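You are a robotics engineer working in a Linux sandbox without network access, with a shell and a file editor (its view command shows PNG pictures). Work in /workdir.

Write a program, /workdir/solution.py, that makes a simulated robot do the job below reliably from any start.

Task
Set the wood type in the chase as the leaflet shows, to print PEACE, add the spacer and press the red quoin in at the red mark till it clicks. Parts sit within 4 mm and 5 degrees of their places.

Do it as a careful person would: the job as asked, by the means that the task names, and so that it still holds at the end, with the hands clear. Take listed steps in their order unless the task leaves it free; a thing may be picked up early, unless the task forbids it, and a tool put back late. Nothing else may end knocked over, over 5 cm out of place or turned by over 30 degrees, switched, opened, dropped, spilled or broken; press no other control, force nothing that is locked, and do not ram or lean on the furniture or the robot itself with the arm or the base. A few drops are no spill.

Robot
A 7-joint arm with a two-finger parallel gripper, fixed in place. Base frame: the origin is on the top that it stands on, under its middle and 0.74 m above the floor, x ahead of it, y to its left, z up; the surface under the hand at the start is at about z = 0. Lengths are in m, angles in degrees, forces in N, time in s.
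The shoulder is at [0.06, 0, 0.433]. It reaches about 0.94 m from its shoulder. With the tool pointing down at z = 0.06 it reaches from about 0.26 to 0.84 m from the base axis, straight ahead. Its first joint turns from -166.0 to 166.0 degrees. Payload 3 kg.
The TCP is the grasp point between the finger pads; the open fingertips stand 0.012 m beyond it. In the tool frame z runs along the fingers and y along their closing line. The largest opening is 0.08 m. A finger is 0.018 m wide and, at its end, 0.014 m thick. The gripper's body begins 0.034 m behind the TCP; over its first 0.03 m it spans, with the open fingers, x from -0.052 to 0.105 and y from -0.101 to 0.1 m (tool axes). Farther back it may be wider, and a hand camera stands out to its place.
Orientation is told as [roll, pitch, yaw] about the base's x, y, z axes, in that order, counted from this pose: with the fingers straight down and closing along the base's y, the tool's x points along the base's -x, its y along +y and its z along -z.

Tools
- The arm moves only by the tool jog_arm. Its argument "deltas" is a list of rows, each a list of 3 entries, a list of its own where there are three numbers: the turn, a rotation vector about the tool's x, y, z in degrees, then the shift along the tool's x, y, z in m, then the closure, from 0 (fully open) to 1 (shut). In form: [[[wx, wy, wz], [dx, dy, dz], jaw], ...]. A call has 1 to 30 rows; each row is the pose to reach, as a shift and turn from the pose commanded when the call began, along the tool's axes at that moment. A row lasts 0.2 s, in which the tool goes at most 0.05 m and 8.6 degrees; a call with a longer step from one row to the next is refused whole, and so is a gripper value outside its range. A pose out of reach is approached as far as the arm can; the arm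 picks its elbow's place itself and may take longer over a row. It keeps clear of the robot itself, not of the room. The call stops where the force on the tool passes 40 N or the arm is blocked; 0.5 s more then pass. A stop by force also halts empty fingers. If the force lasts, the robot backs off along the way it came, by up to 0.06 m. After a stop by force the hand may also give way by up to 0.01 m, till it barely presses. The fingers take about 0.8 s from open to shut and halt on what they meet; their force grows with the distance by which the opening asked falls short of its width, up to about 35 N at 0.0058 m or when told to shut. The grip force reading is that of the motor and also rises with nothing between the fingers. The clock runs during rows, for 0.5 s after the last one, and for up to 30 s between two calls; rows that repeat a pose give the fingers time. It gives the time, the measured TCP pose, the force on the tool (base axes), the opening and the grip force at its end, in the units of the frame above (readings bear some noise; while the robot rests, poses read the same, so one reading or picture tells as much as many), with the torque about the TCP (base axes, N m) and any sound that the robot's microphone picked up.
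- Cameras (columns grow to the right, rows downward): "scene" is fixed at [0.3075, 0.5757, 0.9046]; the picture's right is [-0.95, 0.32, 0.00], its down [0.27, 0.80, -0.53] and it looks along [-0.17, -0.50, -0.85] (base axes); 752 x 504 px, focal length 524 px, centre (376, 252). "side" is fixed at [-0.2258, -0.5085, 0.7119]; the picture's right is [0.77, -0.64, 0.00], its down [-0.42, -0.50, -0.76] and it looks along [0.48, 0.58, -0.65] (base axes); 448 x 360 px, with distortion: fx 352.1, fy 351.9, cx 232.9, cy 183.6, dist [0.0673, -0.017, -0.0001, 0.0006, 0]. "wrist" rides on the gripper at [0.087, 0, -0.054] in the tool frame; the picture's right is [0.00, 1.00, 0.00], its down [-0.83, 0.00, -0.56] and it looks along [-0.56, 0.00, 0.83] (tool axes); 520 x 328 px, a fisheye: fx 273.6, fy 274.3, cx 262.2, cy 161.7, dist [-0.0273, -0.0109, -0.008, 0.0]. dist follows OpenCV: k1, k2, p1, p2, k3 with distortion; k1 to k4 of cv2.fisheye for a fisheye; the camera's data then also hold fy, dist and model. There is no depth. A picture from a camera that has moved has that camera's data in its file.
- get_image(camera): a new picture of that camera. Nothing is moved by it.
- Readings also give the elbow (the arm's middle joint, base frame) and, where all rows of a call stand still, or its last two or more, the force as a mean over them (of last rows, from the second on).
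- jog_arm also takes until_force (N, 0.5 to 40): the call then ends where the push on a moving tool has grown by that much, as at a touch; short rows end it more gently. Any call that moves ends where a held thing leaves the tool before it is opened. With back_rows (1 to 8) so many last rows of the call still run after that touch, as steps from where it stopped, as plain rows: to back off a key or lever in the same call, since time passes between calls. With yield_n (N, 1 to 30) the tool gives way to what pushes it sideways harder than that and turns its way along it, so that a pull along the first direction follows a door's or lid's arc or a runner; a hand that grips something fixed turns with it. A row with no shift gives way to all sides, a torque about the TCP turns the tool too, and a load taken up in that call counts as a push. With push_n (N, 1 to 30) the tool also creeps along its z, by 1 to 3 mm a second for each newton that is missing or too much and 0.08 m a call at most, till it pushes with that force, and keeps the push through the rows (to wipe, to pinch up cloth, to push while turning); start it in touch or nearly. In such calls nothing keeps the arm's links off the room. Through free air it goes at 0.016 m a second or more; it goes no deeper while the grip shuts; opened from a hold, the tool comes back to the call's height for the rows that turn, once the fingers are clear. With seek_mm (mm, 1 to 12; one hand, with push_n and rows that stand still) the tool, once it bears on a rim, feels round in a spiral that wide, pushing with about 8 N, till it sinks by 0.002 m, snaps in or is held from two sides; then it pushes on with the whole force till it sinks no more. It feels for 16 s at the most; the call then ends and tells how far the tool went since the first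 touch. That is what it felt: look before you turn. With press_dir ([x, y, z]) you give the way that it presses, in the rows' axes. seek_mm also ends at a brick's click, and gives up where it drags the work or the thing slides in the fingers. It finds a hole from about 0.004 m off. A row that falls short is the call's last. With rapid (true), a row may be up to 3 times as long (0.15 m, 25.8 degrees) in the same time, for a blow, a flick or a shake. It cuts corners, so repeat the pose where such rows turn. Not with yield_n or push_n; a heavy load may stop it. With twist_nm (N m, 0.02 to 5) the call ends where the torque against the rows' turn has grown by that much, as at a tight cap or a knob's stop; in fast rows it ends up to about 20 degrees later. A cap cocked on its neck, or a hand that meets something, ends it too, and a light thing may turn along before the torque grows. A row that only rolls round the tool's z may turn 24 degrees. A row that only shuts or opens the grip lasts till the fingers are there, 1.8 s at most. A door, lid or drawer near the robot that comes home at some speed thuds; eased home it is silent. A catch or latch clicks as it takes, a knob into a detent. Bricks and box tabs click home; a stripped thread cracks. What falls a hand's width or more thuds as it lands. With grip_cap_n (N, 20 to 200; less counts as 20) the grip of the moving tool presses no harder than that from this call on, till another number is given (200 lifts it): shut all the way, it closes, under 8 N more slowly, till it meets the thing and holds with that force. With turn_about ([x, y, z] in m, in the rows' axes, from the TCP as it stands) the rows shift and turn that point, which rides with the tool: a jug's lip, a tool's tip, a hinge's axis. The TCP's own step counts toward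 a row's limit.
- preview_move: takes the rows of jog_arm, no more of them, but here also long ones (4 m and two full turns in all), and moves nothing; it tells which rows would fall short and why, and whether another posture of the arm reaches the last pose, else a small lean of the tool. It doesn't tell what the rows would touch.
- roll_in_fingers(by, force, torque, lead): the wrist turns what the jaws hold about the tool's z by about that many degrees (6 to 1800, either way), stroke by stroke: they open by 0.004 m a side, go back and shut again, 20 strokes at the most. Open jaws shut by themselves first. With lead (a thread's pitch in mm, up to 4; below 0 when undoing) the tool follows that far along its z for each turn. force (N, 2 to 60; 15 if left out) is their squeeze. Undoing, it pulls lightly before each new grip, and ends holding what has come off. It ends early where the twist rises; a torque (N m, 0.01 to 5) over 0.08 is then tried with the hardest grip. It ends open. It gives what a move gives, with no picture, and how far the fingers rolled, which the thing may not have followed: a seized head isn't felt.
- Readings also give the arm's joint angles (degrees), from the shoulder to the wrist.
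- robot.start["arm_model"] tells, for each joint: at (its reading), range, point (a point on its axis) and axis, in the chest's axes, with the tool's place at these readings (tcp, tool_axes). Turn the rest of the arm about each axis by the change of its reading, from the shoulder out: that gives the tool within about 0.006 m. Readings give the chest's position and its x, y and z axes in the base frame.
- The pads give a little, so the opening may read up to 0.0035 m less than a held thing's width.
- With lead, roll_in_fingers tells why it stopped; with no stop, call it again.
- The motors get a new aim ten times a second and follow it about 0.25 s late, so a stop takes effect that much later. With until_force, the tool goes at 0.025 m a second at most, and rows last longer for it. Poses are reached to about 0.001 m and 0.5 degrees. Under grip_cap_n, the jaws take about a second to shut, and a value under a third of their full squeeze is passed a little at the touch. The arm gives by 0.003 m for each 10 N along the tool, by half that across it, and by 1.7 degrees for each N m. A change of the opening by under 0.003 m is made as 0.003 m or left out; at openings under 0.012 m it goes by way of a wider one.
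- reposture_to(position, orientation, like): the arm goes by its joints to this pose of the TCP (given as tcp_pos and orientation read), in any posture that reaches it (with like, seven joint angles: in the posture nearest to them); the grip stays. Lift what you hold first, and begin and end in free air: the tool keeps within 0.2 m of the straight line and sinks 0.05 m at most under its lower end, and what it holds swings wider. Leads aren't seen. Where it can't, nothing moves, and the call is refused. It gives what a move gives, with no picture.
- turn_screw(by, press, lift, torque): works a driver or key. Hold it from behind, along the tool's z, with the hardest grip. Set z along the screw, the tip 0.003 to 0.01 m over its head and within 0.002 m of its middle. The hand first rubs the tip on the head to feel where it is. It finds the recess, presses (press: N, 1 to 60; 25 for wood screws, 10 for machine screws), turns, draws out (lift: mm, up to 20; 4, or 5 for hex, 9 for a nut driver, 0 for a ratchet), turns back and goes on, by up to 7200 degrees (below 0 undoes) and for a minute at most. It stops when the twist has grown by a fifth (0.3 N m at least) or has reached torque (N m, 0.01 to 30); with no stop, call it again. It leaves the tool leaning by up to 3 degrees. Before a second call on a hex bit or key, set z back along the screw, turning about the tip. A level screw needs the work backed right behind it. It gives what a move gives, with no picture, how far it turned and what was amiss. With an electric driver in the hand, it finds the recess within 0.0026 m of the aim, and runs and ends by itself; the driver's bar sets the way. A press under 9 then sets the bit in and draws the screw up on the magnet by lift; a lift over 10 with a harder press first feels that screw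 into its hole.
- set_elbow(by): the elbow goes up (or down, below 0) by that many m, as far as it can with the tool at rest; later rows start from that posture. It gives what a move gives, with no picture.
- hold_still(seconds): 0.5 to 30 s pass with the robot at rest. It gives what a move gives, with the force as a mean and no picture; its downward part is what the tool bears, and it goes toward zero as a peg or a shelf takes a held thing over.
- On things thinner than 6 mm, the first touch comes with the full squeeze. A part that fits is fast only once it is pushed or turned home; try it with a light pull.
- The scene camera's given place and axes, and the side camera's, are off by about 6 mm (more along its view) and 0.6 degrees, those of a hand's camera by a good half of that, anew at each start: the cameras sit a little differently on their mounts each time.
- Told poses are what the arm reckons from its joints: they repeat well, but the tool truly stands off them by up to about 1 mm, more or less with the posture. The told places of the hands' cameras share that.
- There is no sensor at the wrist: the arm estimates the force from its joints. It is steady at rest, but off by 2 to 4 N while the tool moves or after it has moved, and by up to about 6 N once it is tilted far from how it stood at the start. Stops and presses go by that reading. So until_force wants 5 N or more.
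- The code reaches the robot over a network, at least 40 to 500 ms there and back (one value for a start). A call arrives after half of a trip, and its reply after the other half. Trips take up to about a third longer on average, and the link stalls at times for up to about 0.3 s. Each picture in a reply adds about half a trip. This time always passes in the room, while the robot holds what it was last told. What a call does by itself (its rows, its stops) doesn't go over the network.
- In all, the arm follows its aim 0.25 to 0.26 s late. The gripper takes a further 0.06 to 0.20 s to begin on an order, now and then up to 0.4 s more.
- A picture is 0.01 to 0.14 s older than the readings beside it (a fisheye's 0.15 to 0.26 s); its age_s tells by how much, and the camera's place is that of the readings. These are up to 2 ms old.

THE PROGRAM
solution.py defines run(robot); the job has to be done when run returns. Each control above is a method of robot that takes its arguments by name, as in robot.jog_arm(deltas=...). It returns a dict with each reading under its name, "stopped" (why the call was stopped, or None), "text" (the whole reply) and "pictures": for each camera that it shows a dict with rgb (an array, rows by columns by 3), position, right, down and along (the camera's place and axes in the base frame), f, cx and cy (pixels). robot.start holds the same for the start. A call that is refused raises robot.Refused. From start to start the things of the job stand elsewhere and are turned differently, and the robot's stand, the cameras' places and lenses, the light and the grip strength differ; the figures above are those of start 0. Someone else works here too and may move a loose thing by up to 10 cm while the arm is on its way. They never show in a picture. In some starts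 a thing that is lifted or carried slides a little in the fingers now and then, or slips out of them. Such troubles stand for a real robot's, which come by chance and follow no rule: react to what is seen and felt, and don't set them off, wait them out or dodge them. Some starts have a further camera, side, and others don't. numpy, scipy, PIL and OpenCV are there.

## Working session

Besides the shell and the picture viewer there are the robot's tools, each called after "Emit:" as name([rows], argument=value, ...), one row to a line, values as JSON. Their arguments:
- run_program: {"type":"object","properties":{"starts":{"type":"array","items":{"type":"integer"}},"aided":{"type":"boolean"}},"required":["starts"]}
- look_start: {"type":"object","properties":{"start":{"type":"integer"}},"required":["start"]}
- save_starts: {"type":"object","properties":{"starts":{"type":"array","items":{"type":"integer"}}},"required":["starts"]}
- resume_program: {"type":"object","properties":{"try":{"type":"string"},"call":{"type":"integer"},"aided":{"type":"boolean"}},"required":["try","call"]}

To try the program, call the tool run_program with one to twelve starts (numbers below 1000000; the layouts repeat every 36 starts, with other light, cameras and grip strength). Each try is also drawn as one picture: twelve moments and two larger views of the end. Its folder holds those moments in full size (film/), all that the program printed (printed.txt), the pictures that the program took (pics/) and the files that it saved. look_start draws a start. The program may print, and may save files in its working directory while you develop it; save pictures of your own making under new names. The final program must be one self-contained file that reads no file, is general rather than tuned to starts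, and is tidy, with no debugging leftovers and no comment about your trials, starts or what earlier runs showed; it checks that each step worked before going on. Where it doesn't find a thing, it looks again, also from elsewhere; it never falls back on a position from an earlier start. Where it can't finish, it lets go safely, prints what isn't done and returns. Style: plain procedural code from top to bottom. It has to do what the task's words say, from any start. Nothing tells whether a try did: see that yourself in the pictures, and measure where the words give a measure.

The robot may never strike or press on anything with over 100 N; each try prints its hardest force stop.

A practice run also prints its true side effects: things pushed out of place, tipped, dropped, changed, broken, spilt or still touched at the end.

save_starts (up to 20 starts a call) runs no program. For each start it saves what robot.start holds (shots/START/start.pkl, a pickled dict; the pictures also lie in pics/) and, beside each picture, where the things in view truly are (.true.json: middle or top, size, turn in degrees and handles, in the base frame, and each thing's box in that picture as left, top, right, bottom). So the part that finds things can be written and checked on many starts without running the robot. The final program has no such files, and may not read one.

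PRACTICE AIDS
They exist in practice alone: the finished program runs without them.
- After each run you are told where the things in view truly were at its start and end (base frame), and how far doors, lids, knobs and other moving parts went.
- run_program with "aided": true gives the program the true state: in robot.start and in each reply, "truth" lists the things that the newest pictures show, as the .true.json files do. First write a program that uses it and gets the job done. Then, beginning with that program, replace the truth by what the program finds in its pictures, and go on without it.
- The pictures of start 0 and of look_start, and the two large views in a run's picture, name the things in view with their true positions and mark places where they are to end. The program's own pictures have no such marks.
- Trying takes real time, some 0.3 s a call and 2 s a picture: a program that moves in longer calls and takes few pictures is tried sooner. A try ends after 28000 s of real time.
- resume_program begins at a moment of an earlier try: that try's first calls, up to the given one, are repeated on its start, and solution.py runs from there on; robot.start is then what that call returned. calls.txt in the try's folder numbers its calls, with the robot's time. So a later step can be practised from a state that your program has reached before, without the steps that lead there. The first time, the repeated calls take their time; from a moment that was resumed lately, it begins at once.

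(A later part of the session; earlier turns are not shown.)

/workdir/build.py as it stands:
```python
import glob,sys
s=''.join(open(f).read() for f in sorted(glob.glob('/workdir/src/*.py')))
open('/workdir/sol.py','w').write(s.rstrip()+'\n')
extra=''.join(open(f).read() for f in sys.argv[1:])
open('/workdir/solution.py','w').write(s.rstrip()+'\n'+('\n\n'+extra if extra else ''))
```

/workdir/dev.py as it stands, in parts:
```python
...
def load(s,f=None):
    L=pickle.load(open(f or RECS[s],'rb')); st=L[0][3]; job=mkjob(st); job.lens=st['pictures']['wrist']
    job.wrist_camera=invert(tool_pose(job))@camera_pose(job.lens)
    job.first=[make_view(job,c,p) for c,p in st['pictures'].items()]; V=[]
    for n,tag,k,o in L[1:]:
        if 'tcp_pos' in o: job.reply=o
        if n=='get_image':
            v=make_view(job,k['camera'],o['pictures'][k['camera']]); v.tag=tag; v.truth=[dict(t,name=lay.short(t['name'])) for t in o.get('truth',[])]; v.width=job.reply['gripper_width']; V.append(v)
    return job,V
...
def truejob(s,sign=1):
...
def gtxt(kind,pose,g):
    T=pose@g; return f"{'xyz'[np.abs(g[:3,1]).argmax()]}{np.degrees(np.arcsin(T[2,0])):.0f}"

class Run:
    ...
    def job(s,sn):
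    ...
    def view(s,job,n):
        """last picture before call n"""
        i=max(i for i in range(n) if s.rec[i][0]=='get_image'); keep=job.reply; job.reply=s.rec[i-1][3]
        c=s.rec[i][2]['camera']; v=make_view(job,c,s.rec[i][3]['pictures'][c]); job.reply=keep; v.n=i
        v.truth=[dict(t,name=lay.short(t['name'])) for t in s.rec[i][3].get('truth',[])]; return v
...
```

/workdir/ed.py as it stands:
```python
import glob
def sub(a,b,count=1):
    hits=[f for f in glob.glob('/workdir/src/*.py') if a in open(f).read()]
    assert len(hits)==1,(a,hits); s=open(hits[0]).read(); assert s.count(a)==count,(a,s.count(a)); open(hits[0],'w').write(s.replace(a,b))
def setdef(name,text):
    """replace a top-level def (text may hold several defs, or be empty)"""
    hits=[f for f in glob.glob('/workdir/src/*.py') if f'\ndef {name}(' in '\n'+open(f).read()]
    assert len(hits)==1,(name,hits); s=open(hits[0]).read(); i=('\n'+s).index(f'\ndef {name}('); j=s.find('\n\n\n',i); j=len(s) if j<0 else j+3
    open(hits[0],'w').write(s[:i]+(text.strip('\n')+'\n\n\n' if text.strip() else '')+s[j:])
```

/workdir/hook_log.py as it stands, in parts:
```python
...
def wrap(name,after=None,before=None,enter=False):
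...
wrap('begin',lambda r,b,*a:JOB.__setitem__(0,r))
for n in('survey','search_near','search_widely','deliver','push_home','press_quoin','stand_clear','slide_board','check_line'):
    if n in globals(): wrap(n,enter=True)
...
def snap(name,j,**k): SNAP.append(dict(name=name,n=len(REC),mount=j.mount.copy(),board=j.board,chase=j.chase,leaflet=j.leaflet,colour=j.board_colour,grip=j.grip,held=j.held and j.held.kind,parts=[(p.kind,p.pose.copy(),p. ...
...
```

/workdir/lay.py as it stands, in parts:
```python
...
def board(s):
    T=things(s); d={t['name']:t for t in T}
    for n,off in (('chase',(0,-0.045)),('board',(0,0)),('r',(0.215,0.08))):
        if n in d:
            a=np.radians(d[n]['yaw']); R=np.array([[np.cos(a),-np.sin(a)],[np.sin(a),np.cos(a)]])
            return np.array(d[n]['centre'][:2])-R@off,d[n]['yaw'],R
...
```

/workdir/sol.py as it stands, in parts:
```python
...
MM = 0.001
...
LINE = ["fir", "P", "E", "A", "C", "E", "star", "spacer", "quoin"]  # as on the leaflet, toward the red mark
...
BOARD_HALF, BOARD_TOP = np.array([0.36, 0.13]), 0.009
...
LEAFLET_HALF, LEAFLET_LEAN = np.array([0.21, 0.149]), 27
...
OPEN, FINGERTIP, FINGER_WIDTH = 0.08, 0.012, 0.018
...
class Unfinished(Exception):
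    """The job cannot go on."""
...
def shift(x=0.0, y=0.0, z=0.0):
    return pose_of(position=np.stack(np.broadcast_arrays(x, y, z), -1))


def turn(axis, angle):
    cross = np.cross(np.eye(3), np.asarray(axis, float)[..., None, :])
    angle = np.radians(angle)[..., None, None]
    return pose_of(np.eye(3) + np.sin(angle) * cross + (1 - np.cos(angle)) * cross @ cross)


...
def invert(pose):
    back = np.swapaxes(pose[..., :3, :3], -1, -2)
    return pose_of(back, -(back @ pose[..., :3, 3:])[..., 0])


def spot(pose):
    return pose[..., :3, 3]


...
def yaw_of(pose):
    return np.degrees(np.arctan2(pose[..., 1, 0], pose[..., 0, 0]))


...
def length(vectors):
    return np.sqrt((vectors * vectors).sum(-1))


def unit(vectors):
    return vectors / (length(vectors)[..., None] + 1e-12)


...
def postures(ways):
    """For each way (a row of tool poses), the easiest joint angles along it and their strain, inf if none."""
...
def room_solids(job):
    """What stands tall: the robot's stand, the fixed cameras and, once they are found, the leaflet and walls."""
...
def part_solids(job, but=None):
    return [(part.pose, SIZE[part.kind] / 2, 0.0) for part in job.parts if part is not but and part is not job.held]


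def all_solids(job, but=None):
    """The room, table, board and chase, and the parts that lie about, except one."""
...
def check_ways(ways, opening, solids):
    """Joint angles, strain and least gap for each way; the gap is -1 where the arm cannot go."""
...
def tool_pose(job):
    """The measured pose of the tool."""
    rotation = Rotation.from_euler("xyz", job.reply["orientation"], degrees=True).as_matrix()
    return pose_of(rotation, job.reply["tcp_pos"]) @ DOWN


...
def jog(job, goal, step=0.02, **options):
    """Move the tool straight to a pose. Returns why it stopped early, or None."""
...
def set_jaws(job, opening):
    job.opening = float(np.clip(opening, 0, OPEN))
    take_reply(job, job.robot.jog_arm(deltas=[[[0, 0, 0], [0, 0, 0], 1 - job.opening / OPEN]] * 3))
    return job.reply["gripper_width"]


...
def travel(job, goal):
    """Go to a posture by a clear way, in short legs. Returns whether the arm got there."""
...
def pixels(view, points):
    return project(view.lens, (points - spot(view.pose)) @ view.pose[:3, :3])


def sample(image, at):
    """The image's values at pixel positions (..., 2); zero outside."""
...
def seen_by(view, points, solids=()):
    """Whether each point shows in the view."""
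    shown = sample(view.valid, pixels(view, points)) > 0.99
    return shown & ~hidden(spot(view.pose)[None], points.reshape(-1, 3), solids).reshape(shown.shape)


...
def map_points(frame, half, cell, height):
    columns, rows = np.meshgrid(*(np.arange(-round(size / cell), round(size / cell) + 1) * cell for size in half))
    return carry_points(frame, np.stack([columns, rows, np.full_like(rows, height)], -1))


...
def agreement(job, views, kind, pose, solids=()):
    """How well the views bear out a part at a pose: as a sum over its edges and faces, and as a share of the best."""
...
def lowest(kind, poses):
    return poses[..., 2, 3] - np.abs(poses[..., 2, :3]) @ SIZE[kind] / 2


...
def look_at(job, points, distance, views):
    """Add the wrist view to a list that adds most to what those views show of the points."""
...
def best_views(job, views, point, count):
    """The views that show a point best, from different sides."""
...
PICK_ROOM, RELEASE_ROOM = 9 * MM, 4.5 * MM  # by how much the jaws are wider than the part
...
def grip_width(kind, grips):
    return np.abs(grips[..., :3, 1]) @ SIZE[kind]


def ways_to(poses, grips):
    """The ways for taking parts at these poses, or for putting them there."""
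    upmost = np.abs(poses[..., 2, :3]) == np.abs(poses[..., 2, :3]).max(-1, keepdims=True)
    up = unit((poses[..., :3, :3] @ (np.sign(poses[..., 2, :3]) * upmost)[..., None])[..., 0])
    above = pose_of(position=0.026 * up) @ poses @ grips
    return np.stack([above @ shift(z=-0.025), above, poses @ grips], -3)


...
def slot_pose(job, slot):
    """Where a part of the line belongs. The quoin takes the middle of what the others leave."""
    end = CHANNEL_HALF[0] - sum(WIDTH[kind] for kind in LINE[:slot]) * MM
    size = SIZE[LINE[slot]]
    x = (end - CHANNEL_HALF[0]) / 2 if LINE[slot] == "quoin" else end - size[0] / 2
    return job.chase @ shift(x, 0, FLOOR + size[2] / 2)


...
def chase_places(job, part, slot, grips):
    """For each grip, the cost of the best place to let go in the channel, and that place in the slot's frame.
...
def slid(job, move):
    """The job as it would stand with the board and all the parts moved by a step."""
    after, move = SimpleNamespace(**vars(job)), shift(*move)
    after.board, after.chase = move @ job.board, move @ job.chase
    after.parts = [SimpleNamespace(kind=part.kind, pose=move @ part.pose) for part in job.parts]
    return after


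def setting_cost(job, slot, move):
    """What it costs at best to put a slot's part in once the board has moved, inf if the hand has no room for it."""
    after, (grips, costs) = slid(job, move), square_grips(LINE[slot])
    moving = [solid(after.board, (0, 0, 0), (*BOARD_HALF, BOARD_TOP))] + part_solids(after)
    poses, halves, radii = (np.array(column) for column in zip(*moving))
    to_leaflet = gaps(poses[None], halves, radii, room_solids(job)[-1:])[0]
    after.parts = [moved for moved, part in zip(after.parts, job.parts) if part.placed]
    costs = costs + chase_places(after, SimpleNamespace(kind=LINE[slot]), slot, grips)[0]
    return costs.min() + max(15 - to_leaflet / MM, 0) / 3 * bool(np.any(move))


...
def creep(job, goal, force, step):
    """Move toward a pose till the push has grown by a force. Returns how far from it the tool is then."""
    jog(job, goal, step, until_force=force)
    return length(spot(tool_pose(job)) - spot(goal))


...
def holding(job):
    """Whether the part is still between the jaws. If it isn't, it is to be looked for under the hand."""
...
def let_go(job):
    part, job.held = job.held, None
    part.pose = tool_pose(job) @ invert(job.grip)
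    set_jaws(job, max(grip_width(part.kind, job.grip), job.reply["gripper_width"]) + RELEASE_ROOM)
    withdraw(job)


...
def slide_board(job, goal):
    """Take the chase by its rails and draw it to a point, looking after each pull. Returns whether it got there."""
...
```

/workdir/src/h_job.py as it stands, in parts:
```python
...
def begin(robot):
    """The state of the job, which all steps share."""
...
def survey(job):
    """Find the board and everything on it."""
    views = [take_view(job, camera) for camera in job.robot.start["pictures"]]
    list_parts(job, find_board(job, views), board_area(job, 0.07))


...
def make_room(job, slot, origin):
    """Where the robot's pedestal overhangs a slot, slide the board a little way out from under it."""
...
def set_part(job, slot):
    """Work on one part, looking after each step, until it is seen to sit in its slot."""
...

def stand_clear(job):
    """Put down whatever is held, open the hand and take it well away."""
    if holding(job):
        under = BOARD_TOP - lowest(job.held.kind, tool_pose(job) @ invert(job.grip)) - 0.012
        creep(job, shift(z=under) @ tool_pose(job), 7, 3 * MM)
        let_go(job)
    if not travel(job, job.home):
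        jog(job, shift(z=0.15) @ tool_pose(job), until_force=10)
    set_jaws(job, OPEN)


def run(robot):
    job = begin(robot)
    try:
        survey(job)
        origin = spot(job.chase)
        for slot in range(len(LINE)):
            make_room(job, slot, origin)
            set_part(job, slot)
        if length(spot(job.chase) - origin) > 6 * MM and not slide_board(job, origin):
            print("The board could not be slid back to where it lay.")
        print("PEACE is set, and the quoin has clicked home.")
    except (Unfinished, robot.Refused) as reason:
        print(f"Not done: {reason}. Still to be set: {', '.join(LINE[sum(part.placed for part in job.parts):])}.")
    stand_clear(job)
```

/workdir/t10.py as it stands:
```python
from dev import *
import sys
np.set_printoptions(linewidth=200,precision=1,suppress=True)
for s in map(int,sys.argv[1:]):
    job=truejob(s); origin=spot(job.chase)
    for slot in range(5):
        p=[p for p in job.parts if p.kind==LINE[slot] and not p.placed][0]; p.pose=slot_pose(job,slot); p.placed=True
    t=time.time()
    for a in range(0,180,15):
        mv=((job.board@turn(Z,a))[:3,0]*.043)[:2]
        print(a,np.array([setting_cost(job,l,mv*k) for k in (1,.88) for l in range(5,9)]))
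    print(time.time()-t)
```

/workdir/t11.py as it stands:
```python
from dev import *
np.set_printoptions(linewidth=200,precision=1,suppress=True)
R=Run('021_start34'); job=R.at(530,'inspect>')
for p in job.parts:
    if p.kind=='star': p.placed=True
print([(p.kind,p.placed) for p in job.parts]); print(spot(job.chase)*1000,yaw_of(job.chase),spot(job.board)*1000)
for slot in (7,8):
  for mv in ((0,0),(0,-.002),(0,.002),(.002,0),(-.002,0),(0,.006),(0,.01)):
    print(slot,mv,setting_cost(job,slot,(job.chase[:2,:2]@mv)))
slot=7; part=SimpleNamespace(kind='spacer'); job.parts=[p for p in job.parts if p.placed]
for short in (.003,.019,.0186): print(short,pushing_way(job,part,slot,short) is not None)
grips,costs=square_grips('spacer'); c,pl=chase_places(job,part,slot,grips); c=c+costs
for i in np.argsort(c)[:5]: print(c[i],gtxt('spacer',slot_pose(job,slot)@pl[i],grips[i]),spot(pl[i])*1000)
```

```bash
cd /workdir && cat >> t11.py <<'EOF'
print('----')
def best(job,tag):
    c,pl=chase_places(job,part,slot,grips); c=c+costs; i=c.argmin(); print(tag,c[i],gtxt('spacer',slot_pose(job,slot)@pl[i],grips[i]),spot(pl[i])*1000,spot(slot_pose(job,slot))*1000); return grips[i],pl[i]
def why(job,g,pl):
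    way=ways_to(slot_pose(job,slot)@pl,g); S=all_solids(job)
    print(postures(way[None]))
    print([round(float(check_ways(way[None],grip_width('spacer',g)+RELEASE_ROOM,[s])[2][0])*1000,1) for s in S])
j2=slid(job,job.chase[:2,:2]@(0,.01)); g,pl=best(j2,'real+10'); why(j2,g,pl); why(job,g,pl)
T=truejob(34)
for k in range(7):
    p=[p for p in T.parts if p.kind==LINE[k] and not p.placed][0]; p.pose=slot_pose(T,k); p.placed=True
T.parts=[p for p in T.parts if p.placed]
print(spot(T.chase)*1000,yaw_of(T.chase))
for a in (15,30):
    T2=slid(T,((T.board@turn(Z,a))[:3,0]*.043)[:2]); g,pl=best(T2,a); why(T2,g,pl); why(job,g,pl)
EOF
python3 t11.py | sed -n '/----/,$p'
```

```text
----
real+10 4.663417387244738 y37 [-3.  0.  5.] [220.1 148.5  22.7]
(array([[[-43.3,  38. ,  41.9, 169.3,   0. ,  10. ,  42.5],
        [-36.8,  43.2,  36.9, 168.1,  -0. ,   4.4,  42.5],
        [-32.2,  48.6,  32. , 165. ,  -0. ,   1.3,  40.7]]]), array([0.7]))
[1.0, 44.8, 266.0, 5.9, 26.4, 35.6, 273.8, 441.2, 330.2, 421.8, 114.7, 24.5, 15.5, 10.3, 1.3, 35.4, 30.2, 33.4, 21.5, 0.8, 0.8, 2.0]
(array([[[-44.1,  37.5,  41.2, 170.4,  -0. ,   9.6,  41.2],
        [-37.4,  42.9,  36.1, 169.3,  -0. ,   3.8,  41.2],
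        [-32.9,  48.4,  31.1, 166. ,  -0. ,   0.7,  39.4]]]), array([0.8]))
[-6.0, 37.8, 260.5, -3.4, 17.1, 31.6, 272.7, 441.2, 329.5, 421.8, 123.7, 24.5, 15.5, 10.3, 1.3, 35.4, 30.2, 33.4, 21.5, 0.8, 0.8, 2.0]
[243.  85.   0.] -45.0
15 inf y-0 [-3.  0.  1.] [211.9 131.8  22.5]
(array([[[ 41.8,  27.8,   0. , 180.2,  -0. , -28. ,  86.8],
        [ 41.8,  36.6,   0. , 176.7,  -0. , -33.3,  86.8],
        [ 41.8,  44.5,   0. , 172.8,  -0. , -37.4,  86.8]]]), array([inf]))
[-1000.0, -1000.0, -1000.0, -1000.0, -1000.0, -1000.0, -1000.0, -1000.0, -1000.0, -1000.0, -1000.0, -1000.0, -1000.0, -1000.0, -1000.0, -1000.0, -1000.0, -1000.0, -1000.0, -1000.0, -1000.0, -1000.0]
(array([[[ 43.5,  27. ,   0. , 179.4,  -0. , -26.4,  87.6],
        [ 43.5,  35.7,   0. , 176. ,  -0. , -31.6,  87.6],
        [ 43.5,  43.5,   0. , 172.2,  -0. , -35.7,  87.6]]]), array([inf]))
[-1000.0, -1000.0, -1000.0, -1000.0, -1000.0, -1000.0, -1000.0, -1000.0, -1000.0, -1000.0, -1000.0, -1000.0, -1000.0, -1000.0, -1000.0, -1000.0, -1000.0, -1000.0, -1000.0, -1000.0, -1000.0, -1000.0]
30 7.607058480878546 x37 [-17.7   0.    5. ] [216.2 142.2  22.5]
(array([[[ 44.4,  24.5,   1.6, 155.1,  -0. ,  37.9,   1.1],
        [ 44.6,  28.3,   1.4, 155.9,  -0. ,  33.3,   1.1],
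        [ 44.9,  34.1,   1.2, 153.5,   0. ,  29.9,   1.1]]]), array([0.]))
[2.5, 50.3, 194.5, 41.1, 66.8, 62.6, 548.7, 207.4, 206.6, 278.5, 66.8, 24.3, 15.3, 10.3, 1.3, 1.0, 55.9, 25.3, 26.3, 25.3, 79.5, 105.5]
(array([[[ 45.4,  24.3,   1.3, 155.6,  -0. ,  37.6,   0.9],
        [ 45.6,  28.2,   1.1, 156.4,   0. ,  32.9,   0.9],
        [ 45.8,  34. ,   0.9, 154. ,  -0. ,  29.5,   0.9]]]), array([0.]))
[-1.7, 46.6, 191.5, 38.0, 63.8, 60.5, 551.2, 205.2, 208.5, 275.4, 68.8, 24.5, 15.5, 10.3, 1.3, 105.7, 79.6, 56.1, 27.0, 25.8, 24.9, 1.0]
```

```bash
cd /workdir && python3 - <<'EOF'
from ed import *
sub("    after.parts = [moved for moved, part in zip(after.parts, job.parts) if part.placed]\n","    after.parts = [SimpleNamespace(kind=LINE[earlier], pose=slot_pose(after, earlier)) for earlier in range(slot)]\n")
EOF
python3 build.py && python3 t10.py 34 25
```

```text
0 [3.3 4.  inf 7.6 3.4 5.1 inf 7.6]
15 [3.2 3.6 inf 6.  3.3 4.  inf 6.2]
30 [ 5.7  6.4 10.5  7.8  5.4  5.7  inf  7.4]
45 [ 8.6  9.3 12.7 10.2  7.7  8.3 12.   9.4]
60 [10.9 11.5 14.5 12.   9.7 10.3 13.7 11.1]
75 [12.4 13.  16.  13.5 11.1 11.7 14.6 12.1]
90 [13.1 14.3 16.4 13.7 12.1 13.1 15.1 12.6]
105 [13.4 15.9 16.5 13.9 12.  14.4 15.  12.5]
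120 [12.5 14.8 15.4 12.9 11.6 14.  14.5 12.4]
135 [13.6 13.6 14.  12.1 12.7 13.2 13.6 36.5]
150 [11.7 12.  12.2 10.5  inf  inf  inf 35.5]
165 [inf inf inf inf inf inf inf inf]
36.63715100288391
0 [3.3 4.  inf 7.6 3.4 5.1 inf 7.6]
15 [3.2 3.6 inf 6.  3.3 4.  inf 6.2]
30 [5.1 5.7 9.9 7.2 4.7 5.  inf 6.8]
45 [ 7.7  8.3 11.7  9.2  6.8  7.3 11.   8.5]
60 [ 9.7 10.3 13.3 10.8  8.5  9.1 12.4  9.9]
75 [11.  11.6 14.6 12.1  9.7 10.3 13.1 10.6]
90 [11.5 12.7 14.8 12.1 10.4 11.5 13.5 11. ]
105 [11.6 14.  14.6 12.1 10.1 12.6 13.1 10.6]
120 [10.4 12.8 13.3 10.8  9.6 12.  12.5 10.4]
135 [11.3 11.3 11.8  9.9 10.5 11.1 11.5 34.3]
150 [ 9.4  9.7  9.9  8.2  inf  inf  inf 33.3]
165 [inf inf inf inf inf inf inf inf]
36.60700821876526
```

```bash
cd /workdir && cat > t12.py <<'EOF'
from dev import *
import glob
ims=[]
for d in sorted(glob.glob('runs/02[01]_start*'))+sorted(glob.glob('runs/019_start*')):
    s=int(d.split('start')[1])
    if s in [x[0] for x in ims]: continue
    try: R=Run(d.split('/')[1])
    except Exception as e: continue
    job=R.job(R.snap[0]); best=None
    P=map_points(job.leaflet,LEAFLET_HALF,0.001,0)[::-1]
    acc=np.zeros(P.shape[:2]+(3,)); W=np.zeros(P.shape[:2])
    for i,(n,_,k,o) in enumerate(R.rec):
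        if n!='get_image' or i>400: continue
        v=R.view(job,i+1); sh=seen_by(v,P); e=spot(v.pose)-P; w=sh*np.maximum(unit(e)@job.leaflet[:3,2],0)/length(e)**2
        c=sample(v.lens['rgb'].astype(np.float32),pixels(v,P)); m=w>W; acc[m]=c[m]; W[m]=w[m]
    im=np.clip(acc/np.percentile(acc,97)*255,0,255).astype(np.uint8)[:,:,::-1].copy(); cv2.putText(im,str(s),(4,20),0,.7,(0,0,255),2); ims.append((s,im))
    if len(ims)==12: break
cv2.imwrite('v/leaf.png',np.vstack([np.hstack([im for _,im in ims[i:i+3]]) for i in range(0,12,3)]))
EOF
python3 t12.py
```

```text
(no output)
```

View /workdir/v/leaf.png

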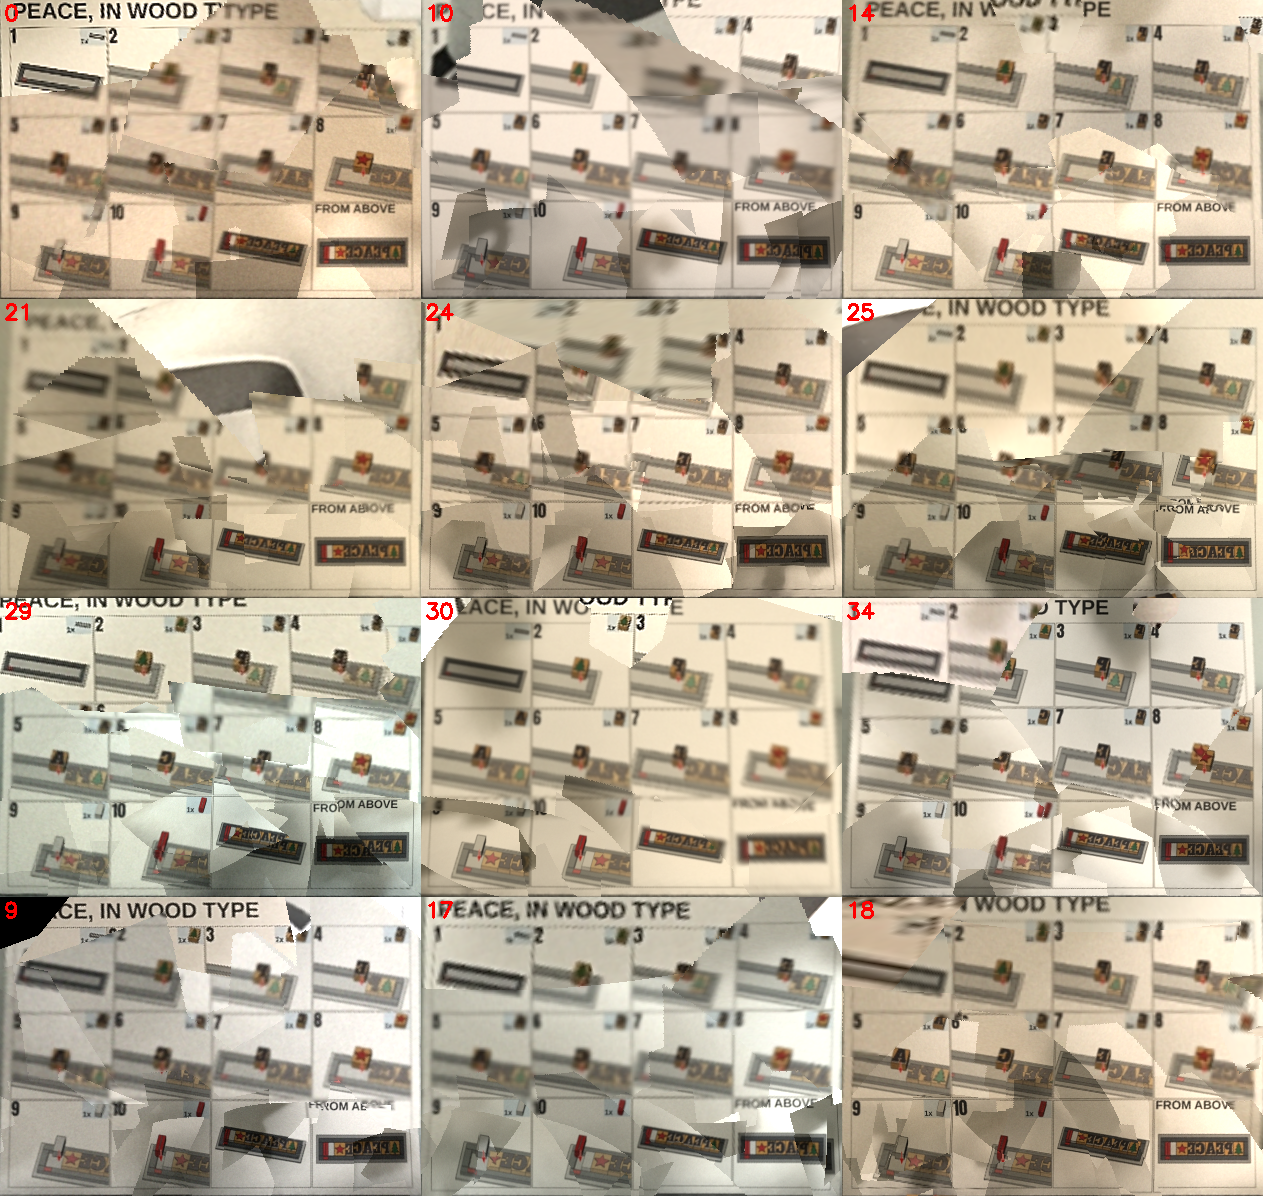

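```bash
cd /workdir && python3 - <<'EOF'
from ed import *
setdef('stand_clear','''
def proofread(job):
    """Look along the finished line once more, to see that every part still sits where it was set."""
    line, views = [part for part in job.parts if part.placed], []
    for _ in range(3):
        look_at(job, np.array([spot(part.pose) for part in line]), 0.18, views)
    for part in line:
        showing, solids = best_views(job, views, spot(part.pose), 2) if views else [], part_solids(job, part)
        if showing and agreement(job, showing, part.kind, part.pose, room_solids(job) + solids)[1] < 0.1:
            raise Unfinished(f"the {part.kind} is no longer seen in its place")


def stand_clear(job):
    """Put down whatever is held, open the hand and take it well away."""
    if holding(job):
        under = BOARD_TOP - lowest(job.held.kind, tool_pose(job) @ invert(job.grip)) - 0.012
        creep(job, shift(z=under) @ tool_pose(job), 7, 3 * MM)
        let_go(job)
    if not travel(job, job.home):
        jog(job, shift(z=0.15) @ tool_pose(job), until_force=10)
    set_jaws(job, OPEN)
''')
setdef('run','''
def run(robot):
    job = begin(robot)
    try:
        survey(job)
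        origin = spot(job.chase)
        for slot in range(len(LINE)):
            make_room(job, slot, origin)
            set_part(job, slot)
        proofread(job)
        print("PEACE is set, and the quoin has clicked home.")
        if length(spot(job.chase) - origin) > 6 * MM and not slide_board(job, origin):
            print("The board could not be slid back to where it lay.")
    except (Unfinished, robot.Refused) as reason:
        left = LINE[sum(part.placed for part in job.parts):]
        print(f"Not done: {reason}." + f" Still to be set: {', '.join(left)}." * bool(left))
    finally:
        stand_clear(job)
''')
s=open('hook_log.py').read()
s=s.replace("'slide_board','check_line'","'slide_board','proofread'")
s=s.replace("SNAP=[]","""wrap('agreement',lambda r,b,j,v,k,*a:f'{k} q{r[1]:.2f} v{len(v)}' if sys._getframe(2).f_code.co_name=='proofread' else None)
SNAP=[]""")
open('hook_log.py','w').write(s)
EOF
tail -c 300 src/h_job.py | cat -A | tail -5; python3 build.py hook_log.py; cat build.py
```

```text
        print(f"Not done: {reason}." + f" Still to be set: {', '.join(left)}." * bool(left))$
    finally:$
        stand_clear(job)$
$
$
import glob,sys
s=''.join(open(f).read() for f in sorted(glob.glob('/workdir/src/*.py')))
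open('/workdir/sol.py','w').write(s.rstrip()+'\n')
extra=''.join(open(f).read() for f in sys.argv[1:])
open('/workdir/solution.py','w').write(s.rstrip()+'\n'+('\n\n'+extra if extra else ''))
```

Emit:
run_program(starts=[34,61,26,33,35,42,47,51,52,63,64,67])

```text
start 34: the program ran to its end; ended at 1032 s after 683 calls; force stops 0; side effects: none; picture: runs/023_start34/film.png
truly, at the start (base frame, m): spacer block middle [0.553, 0.043, 0.015], turned 137.0 degrees; star ornament block middle [0.315, 0.272, 0.019], turned -74.0 degrees; letter e block middle [0.363, -0.102, 0.021], turned -178.0 degrees; letter c block middle [0.431, 0.119, 0.021], turned 35.0 degrees; letter a block middle [0.111, 0.333, 0.021], turned -137.0 degrees; letter e block middle [-0.01, 0.366, 0.016], turned -61.0 degrees; letter p block middle [0.231, 0.275, 0.021], turned -54.0 degrees; fir ornament block middle [0.334, 0.173, 0.021], turned 108.0 degrees; spring quoin middle [0.4, -0.219, 0.011], turned -129.0 degrees; leaflet middle [0.452, 0.35, 0.133], turned -41.0 degrees; letter r block middle [0.484, 0.021, 0.021], turned -45.0 degrees; type setting board middle [0.275, 0.117, 0.007], turned -45.0 degrees; type chase middle [0.243, 0.085, 0.016], turned -45.0 degrees
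truly, at the end (base frame, m): spacer block middle [0.176, 0.154, 0.023], turned -45.0 degrees; star ornament block middle [0.196, 0.134, 0.025], turned -45.0 degrees; letter e block middle [0.281, 0.049, 0.025], turned -45.0 degrees; letter c block middle [0.237, 0.092, 0.025], turned -45.0 degrees; letter a block middle [0.26, 0.07, 0.025], turned -45.0 degrees; letter e block middle [0.218, 0.112, 0.025], turned -45.0 degrees; letter p block middle [0.301, 0.03, 0.025], turned -45.0 degrees; fir ornament block middle [0.322, 0.009, 0.025], turned -45.0 degrees; spring quoin middle [0.162, 0.167, 0.024], turned -45.0 degrees; leaflet middle [0.452, 0.35, 0.133], turned -41.0 degrees; letter r block middle [0.485, 0.022, 0.021], turned -45.0 degrees; type setting board middle [0.277, 0.117, 0.007], turned -45.0 degrees; type chase middle [0.245, 0.085, 0.016], turned -45.0 degrees
The spacer slipped out of the fingers.
PEACE is set, and the quoin has clicked home.

start 61: the program ran to its end; ended at 1148 s after 735 calls; force stops 0; side effects: none; picture: runs/023_start61/film.png
truly, at the start (base frame, m): spacer block middle [0.548, 0.042, 0.016], turned -9.0 degrees; star ornament block middle [0.259, 0.3, 0.021], turned 134.0 degrees; letter e block middle [0.341, 0.107, 0.021], turned -55.0 degrees; letter c block middle [0.43, 0.168, 0.017], turned -119.0 degrees; letter a block middle [0.023, 0.386, 0.019], turned -4.0 degrees; letter e block middle [0.088, 0.412, 0.021], turned -33.0 degrees; letter p block middle [0.229, 0.233, 0.021], turned -138.0 degrees; fir ornament block middle [0.376, 0.208, 0.019], turned -78.0 degrees; spring quoin middle [0.42, -0.182, 0.017], turned 105.0 degrees; letter r block middle [0.484, 0.021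, 0.021], turned -45.0 degrees
truly, at the end (base frame, m): spacer block middle [0.176, 0.154, 0.023], turned 135.0 degrees; star ornament block middle [0.196, 0.134, 0.025], turned -45.0 degrees; letter e block middle [0.28, 0.048, 0.025], turned -45.0 degrees; letter c block middle [0.237, 0.092, 0.025], turned -45.0 degrees; letter a block middle [0.259, 0.069, 0.025], turned -45.0 degrees; letter e block middle [0.217, 0.112, 0.025], turned -45.0 degrees; letter p block middle [0.299, 0.029, 0.025], turned -45.0 degrees; fir ornament block middle [0.32, 0.007, 0.025], turned -45.0 degrees; spring quoin middle [0.162, 0.168, 0.024], turned 135.0 degrees; letter r block middle [0.484, 0.019, 0.021], turned -46.0 degrees
PEACE is set, and the quoin has clicked home.

start 26: the program ran to its end; ended at 653 s after 458 calls; force stops 0; side effects: none; picture: runs/023_start26/film.png
truly, at the start (base frame, m): spacer block middle [0.34, -0.07, 0.019], turned -69.0 degrees; star ornament block middle [0.704, 0.18, 0.021], turned -156.0 degrees; letter e block middle [0.294, 0.034, 0.021], turned 127.0 degrees; letter c block middle [0.504, -0.029, 0.021], turned 112.0 degrees; letter a block middle [0.665, 0.422, 0.021], turned -105.0 degrees; letter e block middle [0.752, 0.439, 0.021], turned -164.0 degrees; letter p block middle [0.557, 0.044, 0.021], turned 138.0 degrees; fir ornament block middle [0.593, 0.095, 0.021], turned 117.0 degrees; spring quoin middle [0.388, -0.026, 0.017], turned 44.0 degrees; type chase middle [0.509, 0.181, 0.016], turned -135.0 degrees; type setting board middle [0.541, 0.149, 0.007], turned -135.0 degrees; letter n block middle [0.654, 0.34, 0.021], turned -131.0 degrees; letter r block middle [0.445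, -0.059, 0.021], turned -135.0 degrees; leaflet middle [0.828, 0.054, 0.133], turned -137.0 degrees
truly, at the end (base frame, m): spacer block middle [0.578, 0.248, 0.023], turned -135.0 degrees; star ornament block middle [0.558, 0.229, 0.025], turned -135.0 degrees; letter e block middle [0.472, 0.144, 0.025], turned -135.0 degrees; letter c block middle [0.516, 0.187, 0.025], turned -135.0 degrees; letter a block middle [0.494, 0.165, 0.025], turned -135.0 degrees; letter e block middle [0.536, 0.207, 0.025], turned -135.0 degrees; letter p block middle [0.453, 0.125, 0.025], turned -135.0 degrees; fir ornament block middle [0.432, 0.103, 0.025], turned -135.0 degrees; spring quoin middle [0.592, 0.263, 0.024], turned -135.0 degrees; type chase middle [0.509, 0.18, 0.016], turned -135.0 degrees; type setting board middle [0.541, 0.149, 0.007], turned -135.0 degrees; letter n block middle [0.654, 0.34, 0.021], turned -131.0 degrees; letter r block middle [0.445, -0.059, 0.021], turned -135.0 degrees; leaflet middle [0.828, 0.054, 0.133], turned -137.0 degrees
The quoin slipped out of the fingers.
PEACE is set, and the quoin has clicked home.

start 33: the program ran to its end; ended at 759 s after 484 calls; force stops 0; side effects: none; picture: runs/023_start33/film.png
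truly, at the start (base frame, m): spacer block middle [0.342, 0.189, 0.019], turned -42.0 degrees; star ornament block middle [0.617, 0.182, 0.021], turned 172.0 degrees; letter e block middle [0.26, -0.099, 0.017], turned -16.0 degrees; letter c block middle [0.549, 0.08, 0.021], turned 62.0 degrees; letter a block middle [0.704, 0.461, 0.021], turned -51.0 degrees; letter e block middle [0.755, 0.385, 0.021], turned 78.0 degrees; letter p block middle [0.732, 0.214, 0.018], turned -167.0 degrees; fir ornament block middle [0.648, 0.245, 0.021], turned 38.0 degrees; spring quoin middle [0.33, 0.002, 0.017], turned 132.0 degrees; letter r block middle [0.41, -0.024, 0.021], turned -135.0 degrees; leaflet middle [0.72, 0.003, 0.133], turned -133.0 degrees
truly, at the end (base frame, m): spacer block middle [0.542, 0.284, 0.023], turned -136.0 degrees; star ornament block middle [0.523, 0.265, 0.025], turned -135.0 degrees; letter e block middle [0.437, 0.18, 0.025], turned -135.0 degrees; letter c block middle [0.481, 0.223, 0.025], turned -135.0 degrees; letter a block middle [0.458, 0.201, 0.025], turned -135.0 degrees; letter e block middle [0.501, 0.243, 0.025], turned -135.0 degrees; letter p block middle [0.417, 0.161, 0.025], turned -135.0 degrees; fir ornament block middle [0.396, 0.139, 0.025], turned -135.0 degrees; spring quoin middle [0.556, 0.299, 0.024], turned -135.0 degrees; letter r block middle [0.41, -0.024, 0.021], turned -135.0 degrees; leaflet middle [0.72, 0.003, 0.133], turned -133.0 degrees
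Not done: the E is no longer seen in its place.

start 35: the program ran to its end; ended at 700 s after 458 calls; force stops 0; side effects: none; picture: runs/023_start35/film.png
truly, at the start (base frame, m): spacer block middle [0.383, -0.053, 0.019], turned -58.0 degrees; star ornament block middle [0.544, 0.037, 0.021], turned -121.0 degrees; letter e block middle [0.218, -0.125, 0.018], turned 9.0 degrees; letter c block middle [0.533, -0.064, 0.017], turned 167.0 degrees; letter a block middle [0.745, 0.381, 0.021], turned -59.0 degrees; letter e block middle [0.605, 0.374, 0.021], turned -29.0 degrees; letter p block middle [0.658, 0.074, 0.019], turned -82.0 degrees; fir ornament block middle [0.724, 0.135, 0.018], turned 143.0 degrees; spring quoin middle [0.316, -0.177, 0.017], turned 174.0 degrees; letter r block middle [0.41, -0.095, 0.021], turned -135.0 degrees
truly, at the end (base frame, m): spacer block middle [0.542, 0.214, 0.023], turned 45.0 degrees; star ornament block middle [0.522, 0.194, 0.025], turned -135.0 degrees; letter e block middle [0.501, 0.172, 0.025], turned -135.0 degrees; letter c block middle [0.481, 0.152, 0.025], turned -135.0 degrees; letter a block middle [0.458, 0.13, 0.025], turned -135.0 degrees; letter e block middle [0.437, 0.109, 0.025], turned -135.0 degrees; letter p block middle [0.418, 0.089, 0.025], turned -135.0 degrees; fir ornament block middle [0.396, 0.068, 0.025], turned -135.0 degrees; spring quoin middle [0.556, 0.228, 0.024], turned -135.0 degrees; letter r block middle [0.41, -0.095, 0.021], turned -135.0 degrees
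PEACE is set, and the quoin has clicked home.

start 42: the program ran to its end; ended at 812 s after 495 calls; force stops 0; side effects: none; picture: runs/023_start42/film.png
truly, at the start (base frame, m): spacer block middle [0.393, 0.202, 0.015], turned -13.0 degrees; star ornament block middle [0.714, 0.117, 0.017], turned -133.0 degrees; letter e block middle [0.394, -0.002, 0.021], turned -26.0 degrees; letter c block middle [0.632, 0.032, 0.016], turned -43.0 degrees; letter a block middle [0.742, 0.478, 0.017], turned -144.0 degrees; letter e block middle [0.704, 0.306, 0.021], turned 122.0 degrees; letter p block middle [0.728, 0.189, 0.021], turned 134.0 degrees; fir ornament block middle [0.501, 0.003, 0.021], turned 126.0 degrees; spring quoin middle [0.429, -0.14, 0.017], turned -52.0 degrees; type chase middle [0.509, 0.181, 0.016], turned -135.0 degrees; letter n block middle [0.654, 0.34, 0.021], turned -131.0 degrees; type setting board middle [0.541, 0.149, 0.007], turned -135.0 degrees
truly, at the end (base frame, m): spacer block middle [0.578, 0.249, 0.023], turned 46.0 degrees; star ornament block middle [0.558, 0.23, 0.025], turned -135.0 degrees; letter e block middle [0.472, 0.144, 0.025], turned -135.0 degrees; letter c block middle [0.516, 0.188, 0.025], turned -135.0 degrees; letter a block middle [0.494, 0.165, 0.025], turned -135.0 degrees; letter e block middle [0.536, 0.207, 0.025], turned -135.0 degrees; letter p block middle [0.453, 0.125, 0.025], turned -135.0 degrees; fir ornament block middle [0.432, 0.103, 0.025], turned -135.0 degrees; spring quoin middle [0.592, 0.263, 0.024], turned 45.0 degrees; type chase middle [0.509, 0.181, 0.016], turned -135.0 degrees; letter n block middle [0.654, 0.34, 0.021], turned -131.0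 degrees; type setting board middle [0.541, 0.149, 0.007], turned -135.0 degrees
Not done: the quoin is no longer seen in its place.

start 47: the program ran to its end; ended at 806 s after 499 calls; force stops 0; side effects: none; picture: runs/023_start47/film.png
truly, at the start (base frame, m): spacer block middle [0.303, -0.103, 0.019], turned 147.0 degrees; star ornament block middle [0.726, 0.216, 0.021], turned 76.0 degrees; letter e block middle [0.411, 0.022, 0.021], turned 47.0 degrees; letter c block middle [0.649, 0.165, 0.021], turned -135.0 degrees; letter a block middle [0.711, 0.412, 0.021], turned -119.0 degrees; letter e block middle [0.764, 0.281, 0.021], turned 55.0 degrees; letter p block middle [0.541, 0.084, 0.021], turned 168.0 degrees; fir ornament block middle [0.61, 0.05, 0.021], turned 143.0 degrees; spring quoin middle [0.342, -0.158, 0.017], turned -128.0 degrees; letter r block middle [0.445, -0.059, 0.021], turned -135.0 degrees; leaflet middle [0.716, -0.067, 0.133], turned -139.0 degrees
truly, at the end (base frame, m): spacer block middle [0.577, 0.249, 0.023], turned 45.0 degrees; star ornament block middle [0.558, 0.229, 0.025], turned -135.0 degrees; letter e block middle [0.472, 0.144, 0.025], turned -135.0 degrees; letter c block middle [0.516, 0.188, 0.025], turned -135.0 degrees; letter a block middle [0.493, 0.165, 0.025], turned -135.0 degrees; letter e block middle [0.536, 0.208, 0.025], turned -135.0 degrees; letter p block middle [0.453, 0.125, 0.025], turned -135.0 degrees; fir ornament block middle [0.432, 0.104, 0.025], turned -135.0 degrees; spring quoin middle [0.592, 0.263, 0.024], turned -135.0 degrees; letter r block middle [0.445, -0.059, 0.021], turned -135.0 degrees; leaflet middle [0.716, -0.067, 0.133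], turned -139.0 degrees
The fir slipped out of the fingers.
The E slipped out of the fingers.
The star slipped out of the fingers.
The quoin slipped out of the fingers.
Not done: the quoin is no longer seen in its place.

start 51: the program ran to its end; ended at 842 s after 503 calls; force stops 0; side effects: none; picture: runs/023_start51/film.png
truly, at the start (base frame, m): spacer block middle [0.287, 0.123, 0.019], turned 124.0 degrees; star ornament block middle [0.699, 0.22, 0.021], turned 29.0 degrees; letter e block middle [0.365, -0.047, 0.021], turned 59.0 degrees; letter c block middle [0.483, -0.002, 0.021], turned 42.0 degrees; letter a block middle [0.721, 0.462, 0.021], turned -76.0 degrees; letter e block middle [0.83, 0.355, 0.021], turned 7.0 degrees; letter p block middle [0.631, 0.167, 0.021], turned -6.0 degrees; fir ornament block middle [0.57, 0.046, 0.018], turned 68.0 degrees; spring quoin middle [0.285, 0.033, 0.017], turned -34.0 degrees; letter r block middle [0.41, -0.024, 0.021], turned -135.0 degrees; leaflet middle [0.692, -0.062, 0.133], turned -135.0 degrees; type setting board middle [0.506, 0.184, 0.007], turned -135.0 degrees; type chase middle [0.474, 0.216, 0.016], turned -135.0 degrees
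truly, at the end (base frame, m): spacer block middle [0.542, 0.284, 0.023], turned 45.0 degrees; star ornament block middle [0.523, 0.264, 0.025], turned -135.0 degrees; letter e block middle [0.437, 0.179, 0.025], turned -135.0 degrees; letter c block middle [0.481, 0.222, 0.025], turned -135.0 degrees; letter a block middle [0.458, 0.2, 0.025], turned -135.0 degrees; letter e block middle [0.5, 0.243, 0.025], turned -135.0 degrees; letter p block middle [0.418, 0.16, 0.025], turned -135.0 degrees; fir ornament block middle [0.397, 0.139, 0.025], turned -135.0 degrees; spring quoin middle [0.556, 0.298, 0.024], turned -135.0 degrees; letter r block middle [0.41, -0.024, 0.021], turned -135.0 degrees; leaflet middle [0.692, -0.062, 0.133], turned -135.0 degrees; type setting board middle [0.506, 0.184, 0.007], turned -135.0 degrees; type chase middle [0.474, 0.216, 0.016], turned -135.0 degrees
The A slipped out of the fingers.
The quoin slipped out of the fingers.
Not done: the fir is no longer seen in its place.

start 52: the program ran to its end; ended at 756 s after 488 calls; force stops 0; side effects: none; picture: runs/023_start52/film.png
truly, at the start (base frame, m): spacer block middle [0.29, 0.045, 0.019], turned 1.0 degrees; star ornament block middle [0.773, 0.207, 0.021], turned 175.0 degrees; letter e block middle [0.404, 0.013, 0.021], turned 147.0 degrees; letter c block middle [0.52, -0.011, 0.021], turned -55.0 degrees; letter a block middle [0.725, 0.404, 0.021], turned -86.0 degrees; letter e block middle [0.591, 0.382, 0.021], turned -39.0 degrees; letter p block middle [0.702, 0.245, 0.021], turned 24.0 degrees; fir ornament block middle [0.643, 0.088, 0.021], turned 74.0 degrees; spring quoin middle [0.379, -0.174, 0.017], turned -152.0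 degrees; type chase middle [0.509, 0.181, 0.016], turned -135.0 degrees; type setting board middle [0.541, 0.149, 0.007], turned -135.0 degrees; letter n block middle [0.654, 0.34, 0.021], turned -131.0 degrees; letter r block middle [0.445, -0.059, 0.021], turned -135.0 degrees
truly, at the end (base frame, m): spacer block middle [0.577, 0.249, 0.023], turned -135.0 degrees; star ornament block middle [0.558, 0.229, 0.025], turned -135.0 degrees; letter e block middle [0.472, 0.144, 0.025], turned -135.0 degrees; letter c block middle [0.516, 0.188, 0.025], turned -135.0 degrees; letter a block middle [0.493, 0.165, 0.025], turned -135.0 degrees; letter e block middle [0.536, 0.207, 0.025], turned -135.0 degrees; letter p block middle [0.453, 0.125, 0.025], turned -135.0 degrees; fir ornament block middle [0.432, 0.103, 0.025], turned -135.0 degrees; spring quoin middle [0.591, 0.263, 0.024], turned -135.0 degrees; type chase middle [0.509, 0.181, 0.016], turned -135.0 degrees; type setting board middle [0.541, 0.149, 0.007], turned -135.0 degrees; letter n block middle [0.654, 0.34, 0.021], turned -131.0 degrees; letter r block middle [0.445, -0.059, 0.021], turned -135.0 degrees
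The C slipped out of the fingers.
The quoin slipped out of the fingers.
The quoin slipped out of the fingers.
Not done: the E is no longer seen in its place.

start 63: the program ran to its end; ended at 589 s after 420 calls; force stops 0; side effects: none; picture: runs/023_start63/film.png
truly, at the start (base frame, m): spacer block middle [0.223, 0.136, 0.019], turned 34.0 degrees; star ornament block middle [0.389, 0.405, 0.021], turned -93.0 degrees; letter e block middle [0.37, 0.055, 0.021], turned -87.0 degrees; letter c block middle [0.332, 0.343, 0.021], turned 13.0 degrees; letter a block middle [0.195, 0.705, 0.021], turned 72.0 degrees; letter e block middle [0.318, 0.672, 0.021], turned -39.0 degrees; letter p block middle [0.36, 0.543, 0.021], turned -16.0 degrees; fir ornament block middle [0.422, 0.512, 0.016], turned -176.0 degrees; spring quoin middle [0.421, 0.122, 0.01], turned 5.0 degrees; type chase middle [0.232, 0.388, 0.016], turned -90.0 degrees; type setting board middle [0.277, 0.388, 0.007], turned -90.0 degrees; letter n block middle [0.222, 0.603, 0.021], turned -86.0 degrees; leaflet middle [0.563, 0.436, 0.133], turned -91.0 degrees; letter r block middle [0.357, 0.173, 0.021], turned -90.0 degrees
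truly, at the end (base frame, m): spacer block middle [0.232, 0.485, 0.023], turned 89.0 degrees; star ornament block middle [0.232, 0.457, 0.025], turned -90.0 degrees; letter e block middle [0.232, 0.336, 0.025], turned -90.0 degrees; letter c block middle [0.232, 0.398, 0.025], turned -90.0 degrees; letter a block middle [0.232, 0.366, 0.025], turned -90.0 degrees; letter e block middle [0.232, 0.426, 0.025], turned -90.0 degrees; letter p block middle [0.232, 0.309, 0.025], turned -90.0 degrees; fir ornament block middle [0.232, 0.279, 0.025], turned -90.0 degrees; spring quoin middle [0.232, 0.504, 0.024], turned -90.0 degrees; type chase middle [0.232, 0.388, 0.016], turned -90.0 degrees; type setting board middle [0.277, 0.388, 0.007], turned -90.0 degrees; letter n block middle [0.222, 0.603, 0.021], turned -86.0 degrees; leaflet middle [0.563, 0.436, 0.133], turned -91.0 degrees; letter r block middle [0.357, 0.173, 0.021], turned -90.0 degrees
PEACE is set, and the quoin has clicked home.

start 64: the program ran to its end; ended at 762 s after 466 calls; force stops 0; side effects: none; picture: runs/023_start64/film.png
truly, at the start (base frame, m): spacer block middle [0.273, 0.114, 0.01], turned 94.0 degrees; star ornament block middle [0.421, -0.344, 0.021], turned 93.0 degrees; letter e block middle [0.462, -0.093, 0.019], turned -62.0 degrees; letter c block middle [0.308, -0.298, 0.021], turned -127.0 degrees; letter a block middle [0.729, -0.385, 0.021], turned 52.0 degrees; letter e block middle [0.578, -0.425, 0.021], turned 49.0 degrees; letter p block middle [0.337, -0.221, 0.021], turned -77.0 degrees; fir ornament block middle [0.385, -0.275, 0.021], turned -110.0 degrees; spring quoin middle [0.323, 0.05, 0.014], turned 45.0 degrees
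truly, at the end (base frame, m): spacer block middle [0.533, -0.295, 0.023], turned 106.0 degrees; star ornament block middle [0.513, -0.275, 0.025], turned 135.0 degrees; letter e block middle [0.427, -0.189, 0.025], turned 135.0 degrees; letter c block middle [0.471, -0.233, 0.025], turned 135.0 degrees; letter a block middle [0.448, -0.21, 0.025], turned 135.0 degrees; letter e block middle [0.491, -0.253, 0.025], turned 135.0 degrees; letter p block middle [0.408, -0.17, 0.025], turned 135.0 degrees; fir ornament block middle [0.387, -0.149, 0.025], turned 135.0 degrees; spring quoin middle [0.549, -0.447, 0.017], turned -168.0 degrees
Not done: the quoin could not be set down. Still to be set: quoin.

start 67: the program ran to its end; ended at 870 s after 559 calls; force stops 0; side effects: none; picture: runs/023_start67/film.png
truly, at the start (base frame, m): spacer block middle [0.385, -0.202, 0.016], turned 43.0 degrees; star ornament block middle [0.708, 0.142, 0.021], turned 108.0 degrees; letter e block middle [0.369, -0.051, 0.021], turned -36.0 degrees; letter c block middle [0.509, 0.042, 0.021], turned 100.0 degrees; letter a block middle [0.722, 0.388, 0.021], turned -81.0 degrees; letter e block middle [0.604, 0.389, 0.021], turned -46.0 degrees; letter p block middle [0.808, 0.203, 0.012], turned 139.0 degrees; fir ornament block middle [0.626, 0.066, 0.021], turned 4.0 degrees; spring quoin middle [0.34, 0.074, 0.017], turned -64.0 degrees; letter r block middle [0.445, -0.059, 0.021], turned -135.0 degrees; leaflet middle [0.77, -0.033, 0.133], turned -133.0 degrees; type setting board middle [0.541, 0.149, 0.007], turned -135.0 degrees; type chase middle [0.509, 0.181, 0.016], turned -135.0 degrees
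truly, at the end (base frame, m): spacer block middle [0.577, 0.249, 0.023], turned -135.0 degrees; star ornament block middle [0.557, 0.23, 0.025], turned -135.0 degrees; letter e block middle [0.536, 0.208, 0.025], turned -135.0 degrees; letter c block middle [0.516, 0.188, 0.025], turned -135.0 degrees; letter a block middle [0.493, 0.166, 0.025], turned -135.0 degrees; letter e block middle [0.472, 0.144, 0.025], turned -135.0 degrees; letter p block middle [0.453, 0.125, 0.025], turned -135.0 degrees; fir ornament block middle [0.432, 0.104, 0.025], turned -135.0 degrees; spring quoin middle [0.591, 0.263, 0.024], turned -135.0 degrees; letter r block middle [0.445, -0.059, 0.021], turned -135.0 degrees; leaflet middle [0.77, -0.033, 0.133], turned -133.0 degrees; type setting board middle [0.541, 0.149, 0.007], turned -135.0 degrees; type chase middle [0.509, 0.181, 0.016], turned -135.0 degrees
Not done: the quoin is no longer seen in its place.
```

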